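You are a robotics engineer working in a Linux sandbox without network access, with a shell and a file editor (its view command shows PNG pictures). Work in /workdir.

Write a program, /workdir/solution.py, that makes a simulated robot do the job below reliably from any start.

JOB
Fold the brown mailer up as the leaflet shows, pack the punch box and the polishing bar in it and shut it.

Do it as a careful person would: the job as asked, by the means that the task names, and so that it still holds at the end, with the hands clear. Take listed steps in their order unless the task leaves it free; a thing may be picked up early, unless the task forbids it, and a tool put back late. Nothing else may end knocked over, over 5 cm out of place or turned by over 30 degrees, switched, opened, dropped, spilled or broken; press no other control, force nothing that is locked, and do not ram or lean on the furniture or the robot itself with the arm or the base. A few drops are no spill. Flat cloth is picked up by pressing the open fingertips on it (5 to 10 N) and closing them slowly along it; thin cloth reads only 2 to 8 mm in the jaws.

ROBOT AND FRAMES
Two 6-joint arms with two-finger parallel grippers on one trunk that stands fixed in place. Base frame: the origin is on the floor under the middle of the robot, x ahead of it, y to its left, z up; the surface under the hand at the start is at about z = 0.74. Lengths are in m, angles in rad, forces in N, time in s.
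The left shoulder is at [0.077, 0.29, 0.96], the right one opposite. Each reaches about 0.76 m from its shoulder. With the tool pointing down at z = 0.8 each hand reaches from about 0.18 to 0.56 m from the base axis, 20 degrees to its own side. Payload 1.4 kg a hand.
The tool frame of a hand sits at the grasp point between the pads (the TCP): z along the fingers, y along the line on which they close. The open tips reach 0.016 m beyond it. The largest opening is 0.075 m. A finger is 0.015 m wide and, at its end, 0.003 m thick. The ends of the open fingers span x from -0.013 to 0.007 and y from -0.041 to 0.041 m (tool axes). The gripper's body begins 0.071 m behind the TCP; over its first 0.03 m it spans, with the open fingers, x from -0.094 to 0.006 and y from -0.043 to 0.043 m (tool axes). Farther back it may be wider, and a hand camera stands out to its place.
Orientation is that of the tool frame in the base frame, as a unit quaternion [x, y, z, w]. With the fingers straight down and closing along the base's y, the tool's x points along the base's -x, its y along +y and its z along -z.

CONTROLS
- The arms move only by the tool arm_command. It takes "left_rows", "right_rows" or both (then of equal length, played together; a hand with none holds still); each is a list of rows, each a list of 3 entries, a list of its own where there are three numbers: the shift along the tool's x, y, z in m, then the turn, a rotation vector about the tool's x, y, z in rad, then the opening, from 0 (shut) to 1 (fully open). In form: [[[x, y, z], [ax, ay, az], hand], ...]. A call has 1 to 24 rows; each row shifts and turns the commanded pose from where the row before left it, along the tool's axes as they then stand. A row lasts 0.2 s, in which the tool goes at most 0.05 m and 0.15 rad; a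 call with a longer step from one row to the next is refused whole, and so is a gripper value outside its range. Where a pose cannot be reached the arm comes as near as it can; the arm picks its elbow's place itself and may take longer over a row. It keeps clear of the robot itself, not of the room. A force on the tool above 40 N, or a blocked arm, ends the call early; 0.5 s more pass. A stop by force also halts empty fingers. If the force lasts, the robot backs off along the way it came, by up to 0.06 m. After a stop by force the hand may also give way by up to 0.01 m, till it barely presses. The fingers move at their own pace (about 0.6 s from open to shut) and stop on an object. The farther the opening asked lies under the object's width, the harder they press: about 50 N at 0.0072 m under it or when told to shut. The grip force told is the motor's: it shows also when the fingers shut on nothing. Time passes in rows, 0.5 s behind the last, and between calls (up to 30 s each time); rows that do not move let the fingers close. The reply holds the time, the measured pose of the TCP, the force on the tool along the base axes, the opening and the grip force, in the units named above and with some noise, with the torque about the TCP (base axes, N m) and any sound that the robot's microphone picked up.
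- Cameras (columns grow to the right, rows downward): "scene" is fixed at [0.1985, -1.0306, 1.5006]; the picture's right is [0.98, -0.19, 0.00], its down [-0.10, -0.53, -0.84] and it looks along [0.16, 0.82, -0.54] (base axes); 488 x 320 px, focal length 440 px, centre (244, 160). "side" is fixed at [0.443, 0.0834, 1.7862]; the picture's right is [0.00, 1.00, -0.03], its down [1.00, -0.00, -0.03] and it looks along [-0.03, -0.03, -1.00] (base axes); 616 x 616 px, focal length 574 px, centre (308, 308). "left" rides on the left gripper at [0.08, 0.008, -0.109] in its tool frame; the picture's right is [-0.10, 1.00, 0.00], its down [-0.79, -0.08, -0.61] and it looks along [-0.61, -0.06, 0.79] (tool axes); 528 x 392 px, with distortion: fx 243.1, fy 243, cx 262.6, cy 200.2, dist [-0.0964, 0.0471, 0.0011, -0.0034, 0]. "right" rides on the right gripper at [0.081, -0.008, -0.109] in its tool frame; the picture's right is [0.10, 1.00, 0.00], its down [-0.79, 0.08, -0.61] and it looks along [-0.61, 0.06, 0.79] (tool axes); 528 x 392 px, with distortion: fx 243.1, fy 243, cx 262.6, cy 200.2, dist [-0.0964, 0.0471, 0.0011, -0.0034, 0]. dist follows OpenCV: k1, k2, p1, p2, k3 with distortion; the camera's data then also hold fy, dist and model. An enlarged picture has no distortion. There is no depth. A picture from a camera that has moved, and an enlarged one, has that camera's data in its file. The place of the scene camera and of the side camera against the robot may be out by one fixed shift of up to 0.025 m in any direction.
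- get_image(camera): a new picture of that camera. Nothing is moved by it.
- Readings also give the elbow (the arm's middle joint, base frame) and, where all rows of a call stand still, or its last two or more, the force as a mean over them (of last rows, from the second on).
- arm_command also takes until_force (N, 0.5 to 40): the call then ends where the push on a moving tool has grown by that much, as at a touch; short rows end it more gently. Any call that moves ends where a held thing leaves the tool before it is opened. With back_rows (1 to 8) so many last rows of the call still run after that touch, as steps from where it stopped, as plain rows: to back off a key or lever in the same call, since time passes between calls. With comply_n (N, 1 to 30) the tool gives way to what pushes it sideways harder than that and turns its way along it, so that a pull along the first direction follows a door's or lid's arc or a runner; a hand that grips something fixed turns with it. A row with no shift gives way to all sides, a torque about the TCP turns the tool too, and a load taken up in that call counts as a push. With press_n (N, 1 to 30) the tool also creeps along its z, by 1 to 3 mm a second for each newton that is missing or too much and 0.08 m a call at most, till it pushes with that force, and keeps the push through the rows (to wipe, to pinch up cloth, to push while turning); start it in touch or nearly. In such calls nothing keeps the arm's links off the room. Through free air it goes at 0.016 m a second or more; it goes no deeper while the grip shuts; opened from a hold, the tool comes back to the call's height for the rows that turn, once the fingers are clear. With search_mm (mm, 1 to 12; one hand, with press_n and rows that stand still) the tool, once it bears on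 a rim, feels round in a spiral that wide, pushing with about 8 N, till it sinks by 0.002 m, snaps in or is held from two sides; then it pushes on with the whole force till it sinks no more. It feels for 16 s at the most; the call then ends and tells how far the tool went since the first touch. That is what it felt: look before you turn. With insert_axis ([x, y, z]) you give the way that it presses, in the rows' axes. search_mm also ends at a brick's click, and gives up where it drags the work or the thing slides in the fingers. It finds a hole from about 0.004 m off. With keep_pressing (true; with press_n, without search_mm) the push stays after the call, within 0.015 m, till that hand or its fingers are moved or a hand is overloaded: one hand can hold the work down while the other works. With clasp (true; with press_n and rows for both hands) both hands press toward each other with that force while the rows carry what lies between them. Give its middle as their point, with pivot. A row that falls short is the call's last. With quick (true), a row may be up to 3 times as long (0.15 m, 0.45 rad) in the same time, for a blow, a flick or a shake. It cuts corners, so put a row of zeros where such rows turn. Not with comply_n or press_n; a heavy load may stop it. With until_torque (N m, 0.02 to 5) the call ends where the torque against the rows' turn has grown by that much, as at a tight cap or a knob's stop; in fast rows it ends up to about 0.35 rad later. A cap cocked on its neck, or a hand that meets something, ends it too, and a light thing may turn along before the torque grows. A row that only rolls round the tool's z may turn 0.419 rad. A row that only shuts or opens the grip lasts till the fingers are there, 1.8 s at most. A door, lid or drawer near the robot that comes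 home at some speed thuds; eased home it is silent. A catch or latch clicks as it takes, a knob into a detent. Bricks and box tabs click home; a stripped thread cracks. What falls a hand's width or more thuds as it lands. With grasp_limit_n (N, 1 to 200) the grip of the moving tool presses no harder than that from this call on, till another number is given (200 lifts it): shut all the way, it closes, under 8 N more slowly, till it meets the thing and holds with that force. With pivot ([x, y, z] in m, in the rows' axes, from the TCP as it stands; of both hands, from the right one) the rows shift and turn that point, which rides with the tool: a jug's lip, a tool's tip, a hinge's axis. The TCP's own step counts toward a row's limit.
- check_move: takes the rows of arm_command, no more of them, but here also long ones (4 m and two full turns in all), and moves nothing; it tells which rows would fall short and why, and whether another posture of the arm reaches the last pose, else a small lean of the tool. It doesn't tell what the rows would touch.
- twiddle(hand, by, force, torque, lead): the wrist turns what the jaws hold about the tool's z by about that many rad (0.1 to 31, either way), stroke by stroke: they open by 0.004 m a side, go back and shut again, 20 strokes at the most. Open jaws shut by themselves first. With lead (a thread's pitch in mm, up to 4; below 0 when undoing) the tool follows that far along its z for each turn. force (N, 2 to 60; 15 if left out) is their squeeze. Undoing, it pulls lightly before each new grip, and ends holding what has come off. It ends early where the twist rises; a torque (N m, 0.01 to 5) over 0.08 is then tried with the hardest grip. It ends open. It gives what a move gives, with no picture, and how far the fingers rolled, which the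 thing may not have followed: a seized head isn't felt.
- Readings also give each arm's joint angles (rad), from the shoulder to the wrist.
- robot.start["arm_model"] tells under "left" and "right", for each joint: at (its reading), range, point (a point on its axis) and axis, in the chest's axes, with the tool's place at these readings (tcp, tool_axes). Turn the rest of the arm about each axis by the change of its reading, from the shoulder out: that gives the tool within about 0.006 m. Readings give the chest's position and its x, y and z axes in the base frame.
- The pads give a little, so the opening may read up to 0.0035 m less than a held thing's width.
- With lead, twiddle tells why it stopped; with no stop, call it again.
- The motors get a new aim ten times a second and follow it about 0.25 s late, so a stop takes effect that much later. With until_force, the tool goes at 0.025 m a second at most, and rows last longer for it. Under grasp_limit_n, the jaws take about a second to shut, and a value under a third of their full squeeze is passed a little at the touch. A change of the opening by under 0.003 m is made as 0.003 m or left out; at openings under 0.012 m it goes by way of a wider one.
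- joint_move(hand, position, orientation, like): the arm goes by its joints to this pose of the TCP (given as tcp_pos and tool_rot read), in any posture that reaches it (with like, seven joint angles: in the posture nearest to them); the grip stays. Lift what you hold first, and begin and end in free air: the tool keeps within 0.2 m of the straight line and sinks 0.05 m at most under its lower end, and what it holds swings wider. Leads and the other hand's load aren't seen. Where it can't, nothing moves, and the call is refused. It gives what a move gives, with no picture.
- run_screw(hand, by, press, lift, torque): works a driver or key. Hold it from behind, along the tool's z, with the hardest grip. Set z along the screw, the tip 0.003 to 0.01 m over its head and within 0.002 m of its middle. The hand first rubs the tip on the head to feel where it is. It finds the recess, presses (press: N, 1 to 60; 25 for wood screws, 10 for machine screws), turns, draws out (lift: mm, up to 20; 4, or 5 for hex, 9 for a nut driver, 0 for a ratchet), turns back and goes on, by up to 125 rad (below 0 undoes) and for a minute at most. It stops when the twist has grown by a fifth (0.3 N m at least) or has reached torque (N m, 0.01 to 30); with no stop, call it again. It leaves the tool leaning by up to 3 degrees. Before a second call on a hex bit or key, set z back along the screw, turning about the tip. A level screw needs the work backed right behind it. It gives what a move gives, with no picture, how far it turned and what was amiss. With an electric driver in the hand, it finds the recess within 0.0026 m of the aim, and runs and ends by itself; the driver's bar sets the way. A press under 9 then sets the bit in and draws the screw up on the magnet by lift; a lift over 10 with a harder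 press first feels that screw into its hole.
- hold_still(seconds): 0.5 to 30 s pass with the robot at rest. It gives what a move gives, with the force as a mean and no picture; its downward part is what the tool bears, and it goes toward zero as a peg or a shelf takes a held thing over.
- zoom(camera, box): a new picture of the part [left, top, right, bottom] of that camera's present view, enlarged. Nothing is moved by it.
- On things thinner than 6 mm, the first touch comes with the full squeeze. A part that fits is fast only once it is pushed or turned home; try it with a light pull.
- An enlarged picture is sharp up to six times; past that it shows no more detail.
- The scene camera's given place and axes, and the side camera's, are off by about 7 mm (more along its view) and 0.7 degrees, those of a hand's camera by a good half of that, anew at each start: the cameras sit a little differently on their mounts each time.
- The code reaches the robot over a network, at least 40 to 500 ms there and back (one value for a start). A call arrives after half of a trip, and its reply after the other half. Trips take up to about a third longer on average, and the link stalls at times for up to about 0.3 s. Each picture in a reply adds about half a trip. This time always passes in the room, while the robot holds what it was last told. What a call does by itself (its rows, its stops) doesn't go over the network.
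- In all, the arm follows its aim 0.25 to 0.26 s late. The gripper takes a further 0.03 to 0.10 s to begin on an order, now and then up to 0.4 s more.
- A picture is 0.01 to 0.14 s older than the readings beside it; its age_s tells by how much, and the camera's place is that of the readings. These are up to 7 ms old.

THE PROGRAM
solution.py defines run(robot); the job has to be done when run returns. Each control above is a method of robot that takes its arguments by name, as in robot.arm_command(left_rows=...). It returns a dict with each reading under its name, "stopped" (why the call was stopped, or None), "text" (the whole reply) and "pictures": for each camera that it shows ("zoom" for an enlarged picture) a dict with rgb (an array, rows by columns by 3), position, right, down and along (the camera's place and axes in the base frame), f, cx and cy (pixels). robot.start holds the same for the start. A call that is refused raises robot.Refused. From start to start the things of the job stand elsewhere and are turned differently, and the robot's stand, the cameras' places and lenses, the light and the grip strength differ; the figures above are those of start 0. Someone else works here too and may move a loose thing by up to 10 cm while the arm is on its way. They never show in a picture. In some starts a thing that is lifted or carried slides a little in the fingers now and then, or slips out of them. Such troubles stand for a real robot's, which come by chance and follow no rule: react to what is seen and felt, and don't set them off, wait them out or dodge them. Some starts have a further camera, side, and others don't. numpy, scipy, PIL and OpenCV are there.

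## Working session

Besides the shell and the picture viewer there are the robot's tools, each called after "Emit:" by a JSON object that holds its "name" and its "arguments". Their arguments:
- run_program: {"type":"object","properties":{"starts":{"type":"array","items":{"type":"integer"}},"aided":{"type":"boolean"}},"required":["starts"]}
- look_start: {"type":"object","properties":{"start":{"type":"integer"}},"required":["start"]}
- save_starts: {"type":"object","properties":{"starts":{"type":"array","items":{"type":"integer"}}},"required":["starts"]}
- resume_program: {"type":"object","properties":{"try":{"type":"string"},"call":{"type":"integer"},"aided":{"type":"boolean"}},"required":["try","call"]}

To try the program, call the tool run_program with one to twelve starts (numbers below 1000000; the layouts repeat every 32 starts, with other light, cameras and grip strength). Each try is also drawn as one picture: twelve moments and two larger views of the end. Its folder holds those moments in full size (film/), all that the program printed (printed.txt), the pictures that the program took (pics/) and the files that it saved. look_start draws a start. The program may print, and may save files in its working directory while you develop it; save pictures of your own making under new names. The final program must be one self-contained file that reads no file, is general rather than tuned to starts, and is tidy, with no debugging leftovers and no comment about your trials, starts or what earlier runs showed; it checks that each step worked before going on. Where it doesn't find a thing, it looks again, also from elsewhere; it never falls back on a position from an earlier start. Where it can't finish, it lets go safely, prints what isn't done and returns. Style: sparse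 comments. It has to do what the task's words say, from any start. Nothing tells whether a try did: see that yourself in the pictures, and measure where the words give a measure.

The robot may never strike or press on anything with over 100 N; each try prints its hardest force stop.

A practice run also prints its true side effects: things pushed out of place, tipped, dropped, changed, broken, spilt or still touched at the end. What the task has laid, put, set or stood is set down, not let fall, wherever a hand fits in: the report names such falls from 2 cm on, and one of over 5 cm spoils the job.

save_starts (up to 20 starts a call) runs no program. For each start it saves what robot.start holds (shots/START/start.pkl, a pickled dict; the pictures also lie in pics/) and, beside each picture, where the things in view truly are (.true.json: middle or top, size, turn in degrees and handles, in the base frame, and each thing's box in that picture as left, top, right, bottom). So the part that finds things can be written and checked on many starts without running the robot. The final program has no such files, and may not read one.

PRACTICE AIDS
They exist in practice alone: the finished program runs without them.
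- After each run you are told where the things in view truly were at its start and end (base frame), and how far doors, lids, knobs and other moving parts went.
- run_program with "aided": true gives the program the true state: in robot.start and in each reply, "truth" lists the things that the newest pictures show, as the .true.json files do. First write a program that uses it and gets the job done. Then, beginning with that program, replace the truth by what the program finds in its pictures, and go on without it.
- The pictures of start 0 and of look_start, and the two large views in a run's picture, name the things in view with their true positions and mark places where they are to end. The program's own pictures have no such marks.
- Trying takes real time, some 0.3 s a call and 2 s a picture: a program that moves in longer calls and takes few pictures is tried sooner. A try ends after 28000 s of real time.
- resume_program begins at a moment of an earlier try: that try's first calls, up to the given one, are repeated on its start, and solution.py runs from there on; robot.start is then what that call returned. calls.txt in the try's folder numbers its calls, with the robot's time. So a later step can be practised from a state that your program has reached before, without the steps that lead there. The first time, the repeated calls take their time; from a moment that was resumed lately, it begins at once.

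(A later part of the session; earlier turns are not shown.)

Emit:
{"name": "run_program", "arguments": {"starts": [3,11,14,16,17,18,21,22], "aided": true}}

```text
start 3: the program ran to its end; ended at 1065 s after 464 calls; force stops 0; side effects: none; picture: runs/074_start3/film.png
truly, at the start (base frame, m): brown mailer middle [0.55, 0.114, 0.741], turned 133.0 degrees; punch box middle [0.633, 0.29, 0.748], turned -179.0 degrees; brown mailer inside top [0.547, 0.111, 0.743], turned 133.0 degrees; polishing bar middle [0.525, -0.282, 0.748], turned -59.0 degrees; brown mailer right inner wall middle [0.433, 0.241, 0.741], turned to -0.0 degrees (shut 90.0, open 0.0); white tray middle [0.6, -0.56, 0.752], turned -90.0 degrees; brown mailer right wall top middle [0.455, 0.217, 0.741], turned to -0.0 degrees (shut 90.0, open 0.0)
truly, at the end (base frame, m): brown mailer middle [0.449, -0.001, 0.741], turned -88.0 degrees; punch box middle [0.455, -0.001, 0.751], turned 95.0 degrees; brown mailer inside top [0.453, -0.001, 0.743], turned -88.0 degrees; polishing bar middle [0.455, 0.001, 0.768], turned 89.0 degrees; brown mailer left wall top middle [0.446, 0.074, 0.8], turned to 93.8 degrees (shut 90.0, open 0.0); brown mailer right wall top middle [0.451, -0.077, 0.801], turned to 79.2 degrees (shut 90.0, open 0.0); brown mailer left front ear middle [0.419, 0.073, 0.77], turned to 89.4 degrees (shut 90.0, open 0.0); brown mailer right front ear middle [0.424, -0.077, 0.77], turned to 89.4 degrees (shut 90.0, open 0.0); brown mailer left outer wall middle [0.446, 0.077, 0.771], turned to 89.5 degrees (shut 90.0, open 0.0); brown mailer right outer wall middle [0.452, -0.08, 0.771], turned to 89.6 degrees (shut 90.0, open 0.0); brown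 mailer left inner wall middle [0.447, 0.07, 0.771], turned to 85.4 degrees (shut 90.0, open 0.0); brown mailer left lid wing middle [0.448, 0.065, 0.777], turned to 91.8 degrees (shut 90.0, open 0.0); brown mailer right inner wall middle [0.451, -0.073, 0.773], turned to 99.9 degrees (shut 90.0, open 0.0); brown mailer right lid wing middle [0.453, -0.068, 0.777], turned to 91.9 degrees (shut 90.0, open 0.0); brown mailer left back ear middle [0.473, 0.075, 0.769], turned to 89.4 degrees (shut 90.0, open 0.0); brown mailer right back ear middle [0.478, -0.076, 0.769], turned to 89.4 degrees (shut 90.0, open 0.0)
truly, parts that move: brown mailer right inner wall turns from 90 (shut) to 0 (open) degrees: -0 at the start, -0 to 112.9 on the way, 99.9 at the end; brown mailer right wall top turns from 90 (shut) to 0 (open) degrees: -0 at the start, -0 to 82.6 on the way, 79.2 at the end; brown mailer right outer wall turns from 90 (shut) to 0 (open) degrees: -0 at the start, -0.9 to 90.4 on the way, 89.6 at the end; brown mailer right back ear turns from 90 (shut) to 0 (open) degrees: 0 at the start, 0 to 153.1 on the way, 89.4 at the end; brown mailer right lid wing turns from 90 (shut) to 0 (open) degrees: 0 at the start, -6.3 to 161.4 on the way, 91.9 at the end; brown mailer right front ear turns from 90 (shut) to 0 (open) degrees: -0 at the start, -1.4 to 162.3 on the way, 89.4 at the end; brown mailer back wall turns from 90 (shut) to 0 (open) degrees: -0 at the start, -0.2 to 132.6 on the way, 91.3 at the end; brown mailer lid turns from 90 (shut) to 0 (open) degrees: -0 at the start, -4.9 to 91.5 on the way, 91.5 at the end
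#47 survey 559,119,133.3 edge 0.412 widths 0.276 0.392 ['scene', 'side']  true 550,114,132.8 pun err [-0.3 -1.9  1.3] pol err [  1.    1.2 179.6]
#297 look 464,-47,-85.9 tR=76 iR=72 share 0.84 ERR 2,1,0.3 tR=-5 iR=-27 wL=-4 (2.4s)
#297 671s stage 6 lock the right side wall: ok in 2
#462 1053s stage 13 shut the lid: ok in 1

start 11: the program ran to its end; ended at 819 s after 390 calls; force stops 0; side effects: none; picture: runs/074_start11/film.png
truly, at the start (base frame, m): brown mailer middle [0.49, -0.096, 0.741], turned 30.0 degrees; punch box middle [0.475, 0.252, 0.748], turned 44.0 degrees; brown mailer inside top [0.488, -0.092, 0.743], turned 30.0 degrees; polishing bar middle [0.5, -0.392, 0.748], turned 42.0 degrees; brown mailer tuck flap middle [0.377, 0.098, 0.741], turned to -0.0 degrees (shut 90.0, open 0.0); brown mailer left lid wing middle [0.337, -0.008, 0.741], turned to 0.0 degrees (shut 90.0, open 0.0); brown mailer lid middle [0.413, 0.036, 0.741], turned to -0.0 degrees (shut 90.0, open 0.0); brown mailer right lid wing middle [0.49, 0.08, 0.741], turned to 0.0 degrees (shut 90.0, open 0.0); brown mailer back wall middle [0.451, -0.029, 0.741], turned to -0.0 degrees (shut 90.0, open 0.0); brown mailer left back ear middle [0.369, -0.078, 0.741], turned to 0.0 degrees (shut 90.0, open 0.0); brown mailer right back ear middle [0.534, 0.017, 0.741], turned to 0.0 degrees (shut 90.0, open 0.0); brown mailer left outer wall middle [0.396, -0.15, 0.741], turned to -0.0 degrees (shut 90.0, open 0.0); brown mailer left wall top middle [0.368, -0.166, 0.741], turned to -0.0 degrees (shut 90.0, open 0.0); brown mailer left inner wall middle [0.34, -0.182, 0.741], turned to -0.0 degrees (shut 90.0, open 0.0); white tray middle [0.55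, -0.66, 0.752], turned -90.0 degrees; brown mailer right outer wall middle [0.583, -0.042, 0.741], turned to -0.0 degrees (shut 90.0, open 0.0)
truly, at the end (base frame, m): brown mailer middle [0.433, -0.002, 0.741], turned -86.0 degrees; punch box middle [0.439, -0.003, 0.751], turned -83.0 degrees; brown mailer inside top [0.437, -0.001, 0.743], turned -86.0 degrees; polishing bar middle [0.436, 0.001, 0.768], turned 91.0 degrees; brown mailer left wall top middle [0.428, 0.074, 0.8], turned to 93.3 degrees (shut 90.0, open 0.0); brown mailer right wall top middle [0.438, -0.077, 0.801], turned to 79.6 degrees (shut 90.0, open 0.0); brown mailer left front ear middle [0.401, 0.072, 0.77], turned to 89.4 degrees (shut 90.0, open 0.0); brown mailer right front ear middle [0.411, -0.078, 0.77], turned to 89.4 degrees (shut 90.0, open 0.0); brown mailer left outer wall middle [0.428, 0.077, 0.771], turned to 89.5 degrees (shut 90.0, open 0.0); brown mailer left inner wall middle [0.428, 0.07, 0.771], turned to 86.0 degrees (shut 90.0, open 0.0); brown mailer left lid wing middle [0.43, 0.065, 0.777], turned to 90.5 degrees (shut 90.0, open 0.0); brown mailer right outer wall middle [0.438, -0.08, 0.771], turned to 89.6 degrees (shut 90.0, open 0.0); brown mailer right inner wall middle [0.438, -0.073, 0.773], turned to 99.5 degrees (shut 90.0, open 0.0); brown mailer right lid wing middle [0.439, -0.067, 0.777], turned to 92.7 degrees (shut 90.0, open 0.0); brown mailer left back ear middle [0.454, 0.075, 0.769], turned to 89.4 degrees (shut 90.0, open 0.0); brown mailer right back ear middle [0.464, -0.075, 0.769], turned to 89.4 degrees (shut 90.0, open 0.0)
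truly, parts that move: brown mailer tuck flap turns from 90 (shut) to 0 (open) degrees: -0 at the start, -12.2 to 135.7 on the way, 88.1 at the end; brown mailer left lid wing turns from 90 (shut) to 0 (open) degrees: 0 at the start, -1.3 to 158.3 on the way, 90.5 at the end; brown mailer lid turns from 90 (shut) to 0 (open) degrees: -0 at the start, -2.8 to 91.5 on the way, 91.5 at the end; brown mailer right lid wing turns from 90 (shut) to 0 (open) degrees: 0 at the start, -3.2 to 162.8 on the way, 92.7 at the end; brown mailer back wall turns from 90 (shut) to 0 (open) degrees: -0 at the start, -0.3 to 133.4 on the way, 91.3 at the end; brown mailer left back ear turns from 90 (shut) to 0 (open) degrees: 0 at the start, 0 to 154.2 on the way, 89.4 at the end; brown mailer right back ear turns from 90 (shut) to 0 (open) degrees: 0 at the start, -1 to 155.9 on the way, 89.4 at the end; brown mailer left outer wall turns from 90 (shut) to 0 (open) degrees: -0 at the start, -0.1 to 90.4 on the way, 89.5 at the end
#47 survey 486,-92,30.0 edge 0.346 widths 0.370 0.492 ['scene', 'side']  true 490,-96,30.1 pun err [ 0.6 -1.4  0.1] pol err [   0.4    1.9 -179.5]
#198 look 435,-10,-85.8 tR=75 iR=70 share 0.82 ERR 0,-1,0.1 tR=-6 iR=-28 (2.6s)
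#320 fold the tuck flap: stopped in row 2 (left hand): the arm was blocked; the commanded pose is now the measured one
#351 714s stage 11 fold the tuck flap: ok in 2
#388 811s stage 13 shut the lid: ok in 1

start 14: the program ran to its end; ended at 838 s after 408 calls; force stops 0; side effects: none; picture: runs/074_start14/film.png
truly, at the start (base frame, m): brown mailer middle [0.454, -0.078, 0.741], turned -109.0 degrees; punch box middle [0.5, 0.285, 0.748], turned -52.0 degrees; brown mailer inside top [0.458, -0.079, 0.743], turned -109.0 degrees; polishing bar middle [0.461, -0.39, 0.748], turned 148.0 degrees; battery cover middle [0.58, 0.585, 0.77], turned -90.0 degrees; white tray middle [0.55, -0.66, 0.752], turned -90.0 degrees; battery cell middle [0.675, 0.485, 0.765], turned 90.0 degrees; battery cell middle [0.675, 0.54, 0.765], turned 90.0 degrees; battery cell middle [0.675, 0.595, 0.765], turned 90.0 degrees; brown mailer right inner wall middle [0.396, -0.241, 0.741], turned to -0.0 degrees (shut 90.0, open 0.0); cell block middle [0.705, 0.54, 0.748], turned -90.0 degrees; battery cell middle [0.735, 0.54, 0.765], turned 90.0 degrees; brown mailer right wall top middle [0.407, -0.211, 0.741], turned to -0.0 degrees (shut 90.0, open 0.0); battery cell middle [0.735, 0.595, 0.765], turned 90.0 degrees
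truly, at the end (base frame, m): brown mailer middle [0.419, 0.005, 0.741], turned -88.0 degrees; punch box middle [0.424, 0.003, 0.751], turned -85.0 degrees; brown mailer inside top [0.423, 0.005, 0.743], turned -88.0 degrees; polishing bar middle [0.421, 0.01, 0.768], turned -92.0 degrees; brown mailer left wall top middle [0.416, 0.08, 0.8], turned to 92.5 degrees (shut 90.0, open 0.0); brown mailer right wall top middle [0.421, -0.07, 0.801], turned to 81.1 degrees (shut 90.0, open 0.0); brown mailer left front ear middle [0.389, 0.079, 0.77], turned to 89.4 degrees (shut 90.0, open 0.0); brown mailer right front ear middle [0.394, -0.071, 0.77], turned to 89.4 degrees (shut 90.0, open 0.0); brown mailer left outer wall middle [0.416, 0.084, 0.771], turned to 89.5 degrees (shut 90.0, open 0.0); brown mailer right outer wall middle [0.421, -0.073, 0.771], turned to 89.6 degrees (shut 90.0, open 0.0); brown mailer left inner wall middle [0.417, 0.076, 0.771], turned to 86.8 degrees (shut 90.0, open 0.0); brown mailer left lid wing middle [0.418, 0.072, 0.777], turned to 91.0 degrees (shut 90.0, open 0.0); brown mailer right inner wall middle [0.421, -0.066, 0.773], turned to 98.1 degrees (shut 90.0, open 0.0); brown mailer right lid wing middle [0.423, -0.061, 0.777], turned to 93.1 degrees (shut 90.0, open 0.0); brown mailer left back ear middle [0.443, 0.081, 0.769], turned to 89.4 degrees (shut 90.0, open 0.0); brown mailer right back ear middle [0.448, -0.069, 0.769], turned to 89.4 degrees (shut 90.0, open 0.0)
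truly, parts that move: brown mailer right inner wall turns from 90 (shut) to 0 (open) degrees: -0 at the start, -0.1 to 111.2 on the way, 98.1 at the end; brown mailer right wall top turns from 90 (shut) to 0 (open) degrees: -0 at the start, -0.1 to 84.3 on the way, 81.1 at the end; brown mailer left front ear turns from 90 (shut) to 0 (open) degrees: -0 at the start, -1.5 to 163.3 on the way, 89.4 at the end; brown mailer left inner wall turns from 90 (shut) to 0 (open) degrees: -0 at the start, -0 to 110.8 on the way, 86.8 at the end; brown mailer left wall top turns from 90 (shut) to 0 (open) degrees: -0 at the start, -0 to 99 on the way, 92.5 at the end; brown mailer left outer wall turns from 90 (shut) to 0 (open) degrees: -0 at the start, -1.2 to 90.5 on the way, 89.5 at the end; brown mailer right outer wall turns from 90 (shut) to 0 (open) degrees: -0 at the start, -0.2 to 90.4 on the way, 89.6 at the end; brown mailer right front ear turns from 90 (shut) to 0 (open) degrees: -0 at the start, -1.3 to 161.8 on the way, 89.4 at the end
#47 survey 460,-80,-109.6 edge 0.356 widths 0.366 0.500 ['scene', 'side']  true 454,-78,-109.4 pun err [  0.3  -2.9 359.7] pol err [-0.2  2.5  1. ]
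#406 look 426,3,-88.4 back=93 tuck=98 wR=97 wL=112 share 0.92 ERR 1,-0,-0.2 tuck=10 wR=4 wL=21 (5.4s)
#406 825s stage 13 shut the lid: ok in 1

start 16: the program ran to its end; ended at 862 s after 364 calls; force stops 0; side effects: none; picture: runs/074_start16/film.png
truly, at the start (base frame, m): brown mailer middle [0.475, 0.006, 0.741], turned -126.0 degrees; punch box middle [0.521, 0.248, 0.748], turned 177.0 degrees; brown mailer inside top [0.478, 0.004, 0.743], turned -126.0 degrees; polishing bar middle [0.507, -0.378, 0.748], turned -110.0 degrees; brown mailer right inner wall middle [0.372, -0.133, 0.741], turned to -0.0 degrees (shut 90.0, open 0.0); brown mailer right wall top middle [0.391, -0.107, 0.741], turned to -0.0 degrees (shut 90.0, open 0.0); brown mailer right outer wall middle [0.411, -0.081, 0.741], turned to -0.0 degrees (shut 90.0, open 0.0); brown mailer right back ear middle [0.479, -0.115, 0.741], turned to 0.0 degrees (shut 90.0, open 0.0); brown mailer right front ear middle [0.357, -0.026, 0.741], turned to -0.0 degrees (shut 90.0, open 0.0); brown mailer right lid wing middle [0.545, -0.155, 0.741], turned to 0.0 degrees (shut 90.0, open 0.0); brown mailer back wall middle [0.537, -0.039, 0.741], turned to -0.0 degrees (shut 90.0, open 0.0); brown mailer front wall middle [0.413, 0.052, 0.741], turned to 0.0 degrees (shut 90.0, open 0.0); brown mailer lid middle [0.597, -0.084, 0.741], turned to -0.0 degrees (shut 90.0, open 0.0); brown mailer tuck flap middle [0.655, -0.126, 0.741], turned to -0.0 degrees (shut 90.0, open 0.0); brown mailer left back ear middle [0.592, 0.039, 0.741], turned to 0.0 degrees (shut 90.0, open 0.0); brown mailer left front ear middle [0.47, 0.128, 0.741], turned to -0.0 degrees (shut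 90.0, open 0.0)
truly, at the end (base frame, m): brown mailer middle [0.439, 0.001, 0.741], turned -88.0 degrees; punch box middle [0.447, 0.005, 0.751], turned 95.0 degrees; brown mailer inside top [0.443, 0.001, 0.743], turned -88.0 degrees; polishing bar middle [0.448, 0.002, 0.768], turned -93.0 degrees; brown mailer left wall top middle [0.437, 0.076, 0.8], turned to 93.8 degrees (shut 90.0, open 0.0); brown mailer right wall top middle [0.441, -0.075, 0.8], turned to 92.7 degrees (shut 90.0, open 0.0); brown mailer left front ear middle [0.41, 0.075, 0.77], turned to 89.4 degrees (shut 90.0, open 0.0); brown mailer left outer wall middle [0.437, 0.079, 0.771], turned to 89.5 degrees (shut 90.0, open 0.0); brown mailer right front ear middle [0.414, -0.075, 0.77], turned to 89.4 degrees (shut 90.0, open 0.0); brown mailer left inner wall middle [0.437, 0.072, 0.771], turned to 85.5 degrees (shut 90.0, open 0.0); brown mailer left lid wing middle [0.439, 0.067, 0.777], turned to 90.2 degrees (shut 90.0, open 0.0); brown mailer right outer wall middle [0.441, -0.078, 0.771], turned to 89.5 degrees (shut 90.0, open 0.0); brown mailer right inner wall middle [0.441, -0.071, 0.771], turned to 86.6 degrees (shut 90.0, open 0.0); brown mailer left back ear middle [0.463, 0.076, 0.769], turned to 89.4 degrees (shut 90.0, open 0.0); brown mailer right lid wing middle [0.443, -0.065, 0.777], turned to 93.2 degrees (shut 90.0, open 0.0); brown mailer lid middle [0.439, 0.001, 0.798], turned to 91.5 degrees (shut 90.0, open 0.0)
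truly, parts that move: brown mailer right inner wall turns from 90 (shut) to 0 (open) degrees: -0 at the start, -0.1 to 111.3 on the way, 86.6 at the end; brown mailer right wall top turns from 90 (shut) to 0 (open) degrees: -0 at the start, -0.1 to 93.9 on the way, 92.7 at the end; brown mailer right outer wall turns from 90 (shut) to 0 (open) degrees: -0 at the start, -0.2 to 90.4 on the way, 89.5 at the end; brown mailer right back ear turns from 90 (shut) to 0 (open) degrees: 0 at the start, -0.6 to 153.9 on the way, 89.4 at the end; brown mailer right front ear turns from 90 (shut) to 0 (open) degrees: -0 at the start, -1.4 to 163.7 on the way, 89.4 at the end; brown mailer right lid wing turns from 90 (shut) to 0 (open) degrees: 0 at the start, -0.2 to 163.6 on the way, 93.2 at the end; brown mailer back wall turns from 90 (shut) to 0 (open) degrees: -0 at the start, -0.2 to 134.7 on the way, 91.3 at the end; brown mailer front wall turns from 90 (shut) to 0 (open) degrees: 0 at the start, 0 to 135.5 on the way, 89.1 at the end
#45 survey 462,10,-125.8 edge 0.338 widths 0.374 0.492 ['scene']  true 475,6,-126.3 pun err [   0.9   -3.1 -360.8] pol err [ -0.4   4.9 180.1]
#302 look 428,3,-82.7 front=95 back=86 lid=5 share 0.73 ERR -5,0,-0.1 front=6 back=-5 lid=5 wL=-4 (0.0s)
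#362 look 426,4,-88.0 back=94 lid=88 wR=46 wL=109 share 0.87 ERR -1,0,-0.1 lid=-4 wR=-47 wL=19 (3.7s)
#362 852s stage 13 shut the lid: ok in 1

start 17: the program ran to its end; ended at 822 s after 391 calls; force stops 0; side effects: none; picture: runs/074_start17/film.png
truly, at the start (base frame, m): brown mailer middle [0.463, 0.029, 0.741], turned -68.0 degrees; punch box middle [0.431, 0.304, 0.748], turned -24.0 degrees; brown mailer inside top [0.467, 0.03, 0.743], turned -68.0 degrees; polishing bar middle [0.567, -0.361, 0.748], turned 110.0 degrees; brown mailer left front ear middle [0.358, 0.089, 0.741], turned to -0.0 degrees (shut 90.0, open 0.0); brown mailer left wall top middle [0.41, 0.159, 0.741], turned to -0.0 degrees (shut 90.0, open 0.0); brown mailer left inner wall middle [0.398, 0.189, 0.741], turned to -0.0 degrees (shut 90.0, open 0.0); brown mailer left outer wall middle [0.423, 0.129, 0.741], turned to -0.0 degrees (shut 90.0, open 0.0); brown mailer front wall middle [0.392, 0.0, 0.741], turned to 0.0 degrees (shut 90.0, open 0.0); brown mailer left back ear middle [0.497, 0.145, 0.741], turned to 0.0 degrees (shut 90.0, open 0.0); brown mailer back wall middle [0.535, 0.058, 0.741], turned to -0.0 degrees (shut 90.0, open 0.0); brown mailer right front ear middle [0.429, -0.088, 0.741], turned to -0.0 degrees (shut 90.0, open 0.0); brown mailer left lid wing middle [0.571, 0.168, 0.741], turned to 0.0 degrees (shut 90.0, open 0.0); brown mailer right outer wall middle [0.504, -0.072, 0.741], turned to -0.0 degrees (shut 90.0, open 0.0); brown mailer right wall top middle [0.516, -0.102, 0.741], turned to -0.0 degrees (shut 90.0, open 0.0); brown mailer lid middle [0.605, 0.086, 0.741], turned to -0.0 degrees (shut 90.0, open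 0.0)
truly, at the end (base frame, m): brown mailer middle [0.426, 0.005, 0.741], turned -89.0 degrees; punch box middle [0.431, 0.008, 0.751], turned -86.0 degrees; brown mailer inside top [0.43, 0.005, 0.743], turned -89.0 degrees; polishing bar middle [0.435, 0.007, 0.768], turned -93.0 degrees; brown mailer left wall top middle [0.425, 0.081, 0.8], turned to 94.0 degrees (shut 90.0, open 0.0); brown mailer right wall top middle [0.427, -0.07, 0.801], turned to 79.9 degrees (shut 90.0, open 0.0); brown mailer left front ear middle [0.397, 0.08, 0.77], turned to 89.4 degrees (shut 90.0, open 0.0); brown mailer left outer wall middle [0.425, 0.084, 0.771], turned to 89.5 degrees (shut 90.0, open 0.0); brown mailer left inner wall middle [0.425, 0.077, 0.771], turned to 85.3 degrees (shut 90.0, open 0.0); brown mailer left lid wing middle [0.426, 0.072, 0.777], turned to 91.5 degrees (shut 90.0, open 0.0); brown mailer right front ear middle [0.4, -0.07, 0.77], turned to 89.4 degrees (shut 90.0, open 0.0); brown mailer right outer wall middle [0.427, -0.073, 0.771], turned to 89.6 degrees (shut 90.0, open 0.0); brown mailer left back ear middle [0.451, 0.081, 0.769], turned to 89.4 degrees (shut 90.0, open 0.0); brown mailer right inner wall middle [0.427, -0.066, 0.773], turned to 99.3 degrees (shut 90.0, open 0.0); brown mailer right lid wing middle [0.429, -0.059, 0.777], turned to 96.0 degrees (shut 90.0, open 0.0); brown mailer right back ear middle [0.454, -0.069, 0.769], turned to 89.4 degrees (shut 90.0, open 0.0)
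truly, parts that move: brown mailer left front ear turns from 90 (shut) to 0 (open) degrees: -0 at the start, -0.8 to 161.9 on the way, 89.4 at the end; brown mailer left wall top turns from 90 (shut) to 0 (open) degrees: -0 at the start, -0.2 to 99 on the way, 94 at the end; brown mailer left inner wall turns from 90 (shut) to 0 (open) degrees: -0 at the start, -0.1 to 111.8 on the way, 85.3 at the end; brown mailer left outer wall turns from 90 (shut) to 0 (open) degrees: -0 at the start, -0.2 to 90.5 on the way, 89.5 at the end; brown mailer front wall turns from 90 (shut) to 0 (open) degrees: 0 at the start, 0 to 134.9 on the way, 89.1 at the end; brown mailer left back ear turns from 90 (shut) to 0 (open) degrees: 0 at the start, 0 to 158.4 on the way, 89.4 at the end; brown mailer back wall turns from 90 (shut) to 0 (open) degrees: -0 at the start, -0.3 to 133.5 on the way, 91.3 at the end; brown mailer right front ear turns from 90 (shut) to 0 (open) degrees: -0 at the start, -2.7 to 162.1 on the way, 89.4 at the end
#48 survey 460,26,-67.6 edge 0.346 widths 0.416 0.452 ['scene', 'side']  true 463,29,-67.9 pun err [ -0.4  -0.3 359.7] pol err [-0.6  2.2 -0.1]
#389 812s stage 13 shut the lid: ok in 1

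start 18: the program ran to its end; ended at 846 s after 427 calls; force stops 0; side effects: none; picture: runs/074_start18/film.png
truly, at the start (base frame, m): brown mailer middle [0.404, 0.054, 0.741], turned -77.0 degrees; punch box middle [0.453, 0.417, 0.748], turned 173.0 degrees; brown mailer inside top [0.408, 0.055, 0.743], turned -77.0 degrees; polishing bar middle [0.35, -0.281, 0.748], turned -74.0 degrees; brown mailer right front ear middle [0.352, -0.056, 0.741], turned to -0.0 degrees (shut 90.0, open 0.0); brown mailer right outer wall middle [0.428, -0.051, 0.741], turned to -0.0 degrees (shut 90.0, open 0.0); brown mailer right wall top middle [0.436, -0.083, 0.741], turned to -0.0 degrees (shut 90.0, open 0.0); brown mailer front wall middle [0.329, 0.036, 0.741], turned to 0.0 degrees (shut 90.0, open 0.0); brown mailer right inner wall middle [0.443, -0.114, 0.741], turned to -0.0 degrees (shut 90.0, open 0.0); brown mailer left inner wall middle [0.364, 0.222, 0.741], turned to -0.0 degrees (shut 90.0, open 0.0); brown mailer left wall top middle [0.372, 0.191, 0.741], turned to -0.0 degrees (shut 90.0, open 0.0); brown mailer left outer wall middle [0.379, 0.159, 0.741], turned to -0.0 degrees (shut 90.0, open 0.0); brown mailer left front ear middle [0.309, 0.13, 0.741], turned to -0.0 degrees (shut 90.0, open 0.0); brown mailer right back ear middle [0.499, -0.022, 0.741], turned to 0.0 degrees (shut 90.0, open 0.0); brown mailer left back ear middle [0.455, 0.164, 0.741], turned to 0.0 degrees (shut 90.0, open 0.0); brown mailer back wall middle [0.479, 0.071, 0.741], turned to -0.0 degrees (shut 90.0, open 0.0)
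truly, at the end (base frame, m): brown mailer middle [0.419, 0.004, 0.741], turned -87.0 degrees; punch box middle [0.42, 0.009, 0.751], turned 97.0 degrees; brown mailer inside top [0.423, 0.004, 0.743], turned -87.0 degrees; polishing bar middle [0.423, 0.002, 0.768], turned 89.0 degrees; brown mailer left wall top middle [0.415, 0.079, 0.8], turned to 93.6 degrees (shut 90.0, open 0.0); brown mailer right wall top middle [0.424, -0.072, 0.8], turned to 93.5 degrees (shut 90.0, open 0.0); brown mailer right front ear middle [0.396, -0.073, 0.77], turned to 89.4 degrees (shut 90.0, open 0.0); brown mailer left front ear middle [0.388, 0.077, 0.77], turned to 89.4 degrees (shut 90.0, open 0.0); brown mailer left outer wall middle [0.415, 0.082, 0.771], turned to 89.5 degrees (shut 90.0, open 0.0); brown mailer right outer wall middle [0.424, -0.075, 0.771], turned to 89.5 degrees (shut 90.0, open 0.0); brown mailer left inner wall middle [0.415, 0.075, 0.771], turned to 85.7 degrees (shut 90.0, open 0.0); brown mailer left lid wing middle [0.417, 0.071, 0.777], turned to 89.9 degrees (shut 90.0, open 0.0); brown mailer right inner wall middle [0.423, -0.068, 0.771], turned to 85.8 degrees (shut 90.0, open 0.0); brown mailer right lid wing middle [0.425, -0.063, 0.777], turned to 91.8 degrees (shut 90.0, open 0.0); brown mailer left back ear middle [0.441, 0.08, 0.769], turned to 89.4 degrees (shut 90.0, open 0.0); brown mailer right back ear middle [0.45, -0.07, 0.769], turned to 89.4 degrees (shut 90.0, open 0.0)
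truly, parts that move: brown mailer right front ear turns from 90 (shut) to 0 (open) degrees: -0 at the start, -1.9 to 157.7 on the way, 89.4 at the end; brown mailer right outer wall turns from 90 (shut) to 0 (open) degrees: -0 at the start, -0.4 to 90.4 on the way, 89.5 at the end; brown mailer right wall top turns from 90 (shut) to 0 (open) degrees: -0 at the start, -0 to 95 on the way, 93.5 at the end; brown mailer front wall turns from 90 (shut) to 0 (open) degrees: 0 at the start, 0 to 135.8 on the way, 89.1 at the end; brown mailer right inner wall turns from 90 (shut) to 0 (open) degrees: -0 at the start, -0 to 107.7 on the way, 85.8 at the end; brown mailer left inner wall turns from 90 (shut) to 0 (open) degrees: -0 at the start, -0.4 to 111.5 on the way, 85.7 at the end; brown mailer left wall top turns from 90 (shut) to 0 (open) degrees: -0 at the start, -0.3 to 99 on the way, 93.6 at the end; brown mailer left outer wall turns from 90 (shut) to 0 (open) degrees: -0 at the start, -0 to 90.4 on the way, 89.5 at the end
#49 survey 409,52,-77.1 edge 0.254 widths 0.466 0.396 ['scene', 'side']  true 404,54,-76.9 pun err [ 0.  -3.2 -1.7] pol err [  0.3   2.7 179.4]
#425 835s stage 13 shut the lid: ok in 1

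start 21: the program ran to its end; ended at 894 s after 363 calls; force stops 0; side effects: none; picture: runs/074_start21/film.png
truly, at the start (base frame, m): brown mailer middle [0.416, -0.013, 0.741], turned 149.0 degrees; punch box middle [0.363, 0.238, 0.748], turned -128.0 degrees; brown mailer inside top [0.414, -0.016, 0.743], turned 149.0 degrees; polishing bar middle [0.341, -0.309, 0.748], turned 11.0 degrees; brown mailer right wall top middle [0.295, 0.059, 0.741], turned to -0.0 degrees (shut 90.0, open 0.0); brown mailer right front ear middle [0.372, 0.101, 0.741], turned to -0.0 degrees (shut 90.0, open 0.0); brown mailer right inner wall middle [0.267, 0.075, 0.741], turned to -0.0 degrees (shut 90.0, open 0.0); brown mailer right outer wall middle [0.323, 0.042, 0.741], turned to -0.0 degrees (shut 90.0, open 0.0); brown mailer lid middle [0.338, -0.144, 0.741], turned to -0.0 degrees (shut 90.0, open 0.0); brown mailer right back ear middle [0.295, -0.029, 0.741], turned to 0.0 degrees (shut 90.0, open 0.0); brown mailer right lid wing middle [0.262, -0.099, 0.741], turned to 0.0 degrees (shut 90.0, open 0.0); brown mailer front wall middle [0.455, 0.053, 0.741], turned to 0.0 degrees (shut 90.0, open 0.0); brown mailer tuck flap middle [0.302, -0.206, 0.741], turned to -0.0 degrees (shut 90.0, open 0.0); brown mailer back wall middle [0.377, -0.079, 0.741], turned to -0.0 degrees (shut 90.0, open 0.0); brown mailer left lid wing middle [0.414, -0.189, 0.741], turned to 0.0 degrees (shut 90.0, open 0.0); brown mailer left back ear middle [0.46, -0.127, 0.741], turned to 0.0 degrees (shut 90.0, open 0.0)
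truly, at the end (base frame, m): brown mailer middle [0.424, 0.003, 0.741], turned -89.0 degrees; punch box middle [0.428, 0.007, 0.751], turned 95.0 degrees; brown mailer inside top [0.428, 0.003, 0.743], turned -89.0 degrees; polishing bar middle [0.429, 0.0, 0.768], turned 88.0 degrees; brown mailer left wall top middle [0.423, 0.078, 0.8], turned to 93.8 degrees (shut 90.0, open 0.0); brown mailer right wall top middle [0.425, -0.072, 0.8], turned to 93.3 degrees (shut 90.0, open 0.0); brown mailer left front ear middle [0.396, 0.078, 0.77], turned to 89.4 degrees (shut 90.0, open 0.0); brown mailer left outer wall middle [0.423, 0.082, 0.771], turned to 89.5 degrees (shut 90.0, open 0.0); brown mailer right front ear middle [0.398, -0.072, 0.77], turned to 89.4 degrees (shut 90.0, open 0.0); brown mailer left lid wing middle [0.425, 0.07, 0.777], turned to 89.5 degrees (shut 90.0, open 0.0); brown mailer left inner wall middle [0.423, 0.074, 0.771], turned to 85.5 degrees (shut 90.0, open 0.0); brown mailer right outer wall middle [0.425, -0.075, 0.771], turned to 89.5 degrees (shut 90.0, open 0.0); brown mailer left back ear middle [0.45, 0.079, 0.769], turned to 89.4 degrees (shut 90.0, open 0.0); brown mailer right inner wall middle [0.425, -0.068, 0.771], turned to 86.0 degrees (shut 90.0, open 0.0); brown mailer right lid wing middle [0.427, -0.063, 0.777], turned to 93.5 degrees (shut 90.0, open 0.0); brown mailer right back ear middle [0.452, -0.072, 0.769], turned to 89.4 degrees (shut 90.0, open 0.0)
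truly, parts that move: brown mailer right wall top turns from 90 (shut) to 0 (open) degrees: -0 at the start, -0.1 to 95 on the way, 93.3 at the end; brown mailer right front ear turns from 90 (shut) to 0 (open) degrees: -0 at the start, -1.6 to 163.2 on the way, 89.4 at the end; brown mailer right inner wall turns from 90 (shut) to 0 (open) degrees: -0 at the start, -0 to 110.5 on the way, 86 at the end; brown mailer right outer wall turns from 90 (shut) to 0 (open) degrees: -0 at the start, -0.1 to 90.4 on the way, 89.5 at the end; brown mailer lid turns from 90 (shut) to 0 (open) degrees: -0 at the start, -4.1 to 91.5 on the way, 91.5 at the end; brown mailer right back ear turns from 90 (shut) to 0 (open) degrees: 0 at the start, 0 to 153.5 on the way, 89.4 at the end; brown mailer right lid wing turns from 90 (shut) to 0 (open) degrees: 0 at the start, 0 to 163 on the way, 93.5 at the end; brown mailer front wall turns from 90 (shut) to 0 (open) degrees: 0 at the start, 0 to 135.7 on the way, 89.1 at the end
#46 survey 417,-11,149.9 edge 0.202 widths 0.374 0.496 ['scene']  true 416,-13,149.3 pun err [-0.7  2.2  0.7] pol err [  0.9   3.  180. ]
#361 look 425,5,-88.5 wR=114 wL=39 share 0.91 ERR 0,-0,0.0 wR=21 wL=-50 (3.9s)
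#361 883s stage 13 shut the lid: ok in 1

start 22: the program ran to its end; ended at 861 s after 395 calls; force stops 0; side effects: none; picture: runs/074_start22/film.png
truly, at the start (base frame, m): brown mailer middle [0.405, -0.1, 0.741], turned -102.0 degrees; punch box middle [0.607, 0.183, 0.748], turned -27.0 degrees; brown mailer inside top [0.409, -0.101, 0.743], turned -102.0 degrees; polishing bar middle [0.538, -0.33, 0.748], turned 105.0 degrees; brown mailer right front ear middle [0.312, -0.179, 0.741], turned to -0.0 degrees (shut 90.0, open 0.0); brown mailer right wall top middle [0.377, -0.238, 0.741], turned to -0.0 degrees (shut 90.0, open 0.0); brown mailer right inner wall middle [0.37, -0.27, 0.741], turned to -0.0 degrees (shut 90.0, open 0.0); brown mailer right outer wall middle [0.383, -0.206, 0.741], turned to -0.0 degrees (shut 90.0, open 0.0); brown mailer right back ear middle [0.46, -0.209, 0.741], turned to 0.0 degrees (shut 90.0, open 0.0); brown mailer front wall middle [0.33, -0.085, 0.741], turned to 0.0 degrees (shut 90.0, open 0.0); brown mailer back wall middle [0.481, -0.116, 0.741], turned to -0.0 degrees (shut 90.0, open 0.0); battery cover middle [0.53, 0.585, 0.77], turned -90.0 degrees; brown mailer right lid wing middle [0.536, -0.218, 0.741], turned to 0.0 degrees (shut 90.0, open 0.0); brown mailer left front ear middle [0.351, 0.008, 0.741], turned to -0.0 degrees (shut 90.0, open 0.0); brown mailer lid middle [0.555, -0.131, 0.741], turned to -0.0 degrees (shut 90.0, open 0.0); brown mailer left outer wall middle [0.427, 0.005, 0.741], turned to -0.0 degrees (shut 90.0, open 0.0)
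truly, at the end (base frame, m): brown mailer middle [0.44, 0.002, 0.741], turned -83.0 degrees; punch box middle [0.445, 0.004, 0.751], turned -80.0 degrees; brown mailer inside top [0.444, 0.002, 0.743], turned -83.0 degrees; polishing bar middle [0.445, 0.005, 0.768], turned -87.0 degrees; brown mailer left wall top middle [0.431, 0.076, 0.8], turned to 93.9 degrees (shut 90.0, open 0.0); brown mailer right wall top middle [0.449, -0.073, 0.801], turned to 80.4 degrees (shut 90.0, open 0.0); brown mailer left front ear middle [0.404, 0.073, 0.77], turned to 89.4 degrees (shut 90.0, open 0.0); brown mailer right front ear middle [0.422, -0.076, 0.77], turned to 89.4 degrees (shut 90.0, open 0.0); brown mailer left outer wall middle [0.43, 0.08, 0.771], turned to 89.5 degrees (shut 90.0, open 0.0); brown mailer left inner wall middle [0.431, 0.072, 0.771], turned to 85.4 degrees (shut 90.0, open 0.0); brown mailer left lid wing middle [0.433, 0.068, 0.777], turned to 91.7 degrees (shut 90.0, open 0.0); brown mailer right outer wall middle [0.449, -0.076, 0.771], turned to 89.6 degrees (shut 90.0, open 0.0); brown mailer left back ear middle [0.457, 0.079, 0.769], turned to 89.4 degrees (shut 90.0, open 0.0); brown mailer right inner wall middle [0.448, -0.069, 0.773], turned to 98.8 degrees (shut 90.0, open 0.0); brown mailer right lid wing middle [0.449, -0.064, 0.777], turned to 92.3 degrees (shut 90.0, open 0.0); brown mailer right back ear middle [0.475, -0.07, 0.769], turned to 89.4 degrees (shut 90.0, open 0.0)
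truly, parts that move: brown mailer right front ear turns from 90 (shut) to 0 (open) degrees: -0 at the start, -0.8 to 162.6 on the way, 89.4 at the end; brown mailer right wall top turns from 90 (shut) to 0 (open) degrees: -0 at the start, -0.2 to 84.8 on the way, 80.4 at the end; brown mailer right inner wall turns from 90 (shut) to 0 (open) degrees: -0 at the start, -0.2 to 109.6 on the way, 98.8 at the end; brown mailer right outer wall turns from 90 (shut) to 0 (open) degrees: -0 at the start, -0 to 90.4 on the way, 89.6 at the end; brown mailer right back ear turns from 90 (shut) to 0 (open) degrees: 0 at the start, -0.2 to 155.5 on the way, 89.4 at the end; brown mailer front wall turns from 90 (shut) to 0 (open) degrees: 0 at the start, 0 to 134.9 on the way, 89.1 at the end; brown mailer back wall turns from 90 (shut) to 0 (open) degrees: -0 at the start, -0.1 to 134.3 on the way, 91.3 at the end; brown mailer right lid wing turns from 90 (shut) to 0 (open) degrees: 0 at the start, 0 to 161.7 on the way, 92.3 at the end
#47 survey 399,-101,-101.7 edge 0.294 widths 0.366 0.498 ['scene', 'side']  true 405,-100,-101.7 pun err [  0.6  -1.8 359.5] pol err [-0.6  0.4  0.2]
#393 850s stage 13 shut the lid: ok in 1
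```

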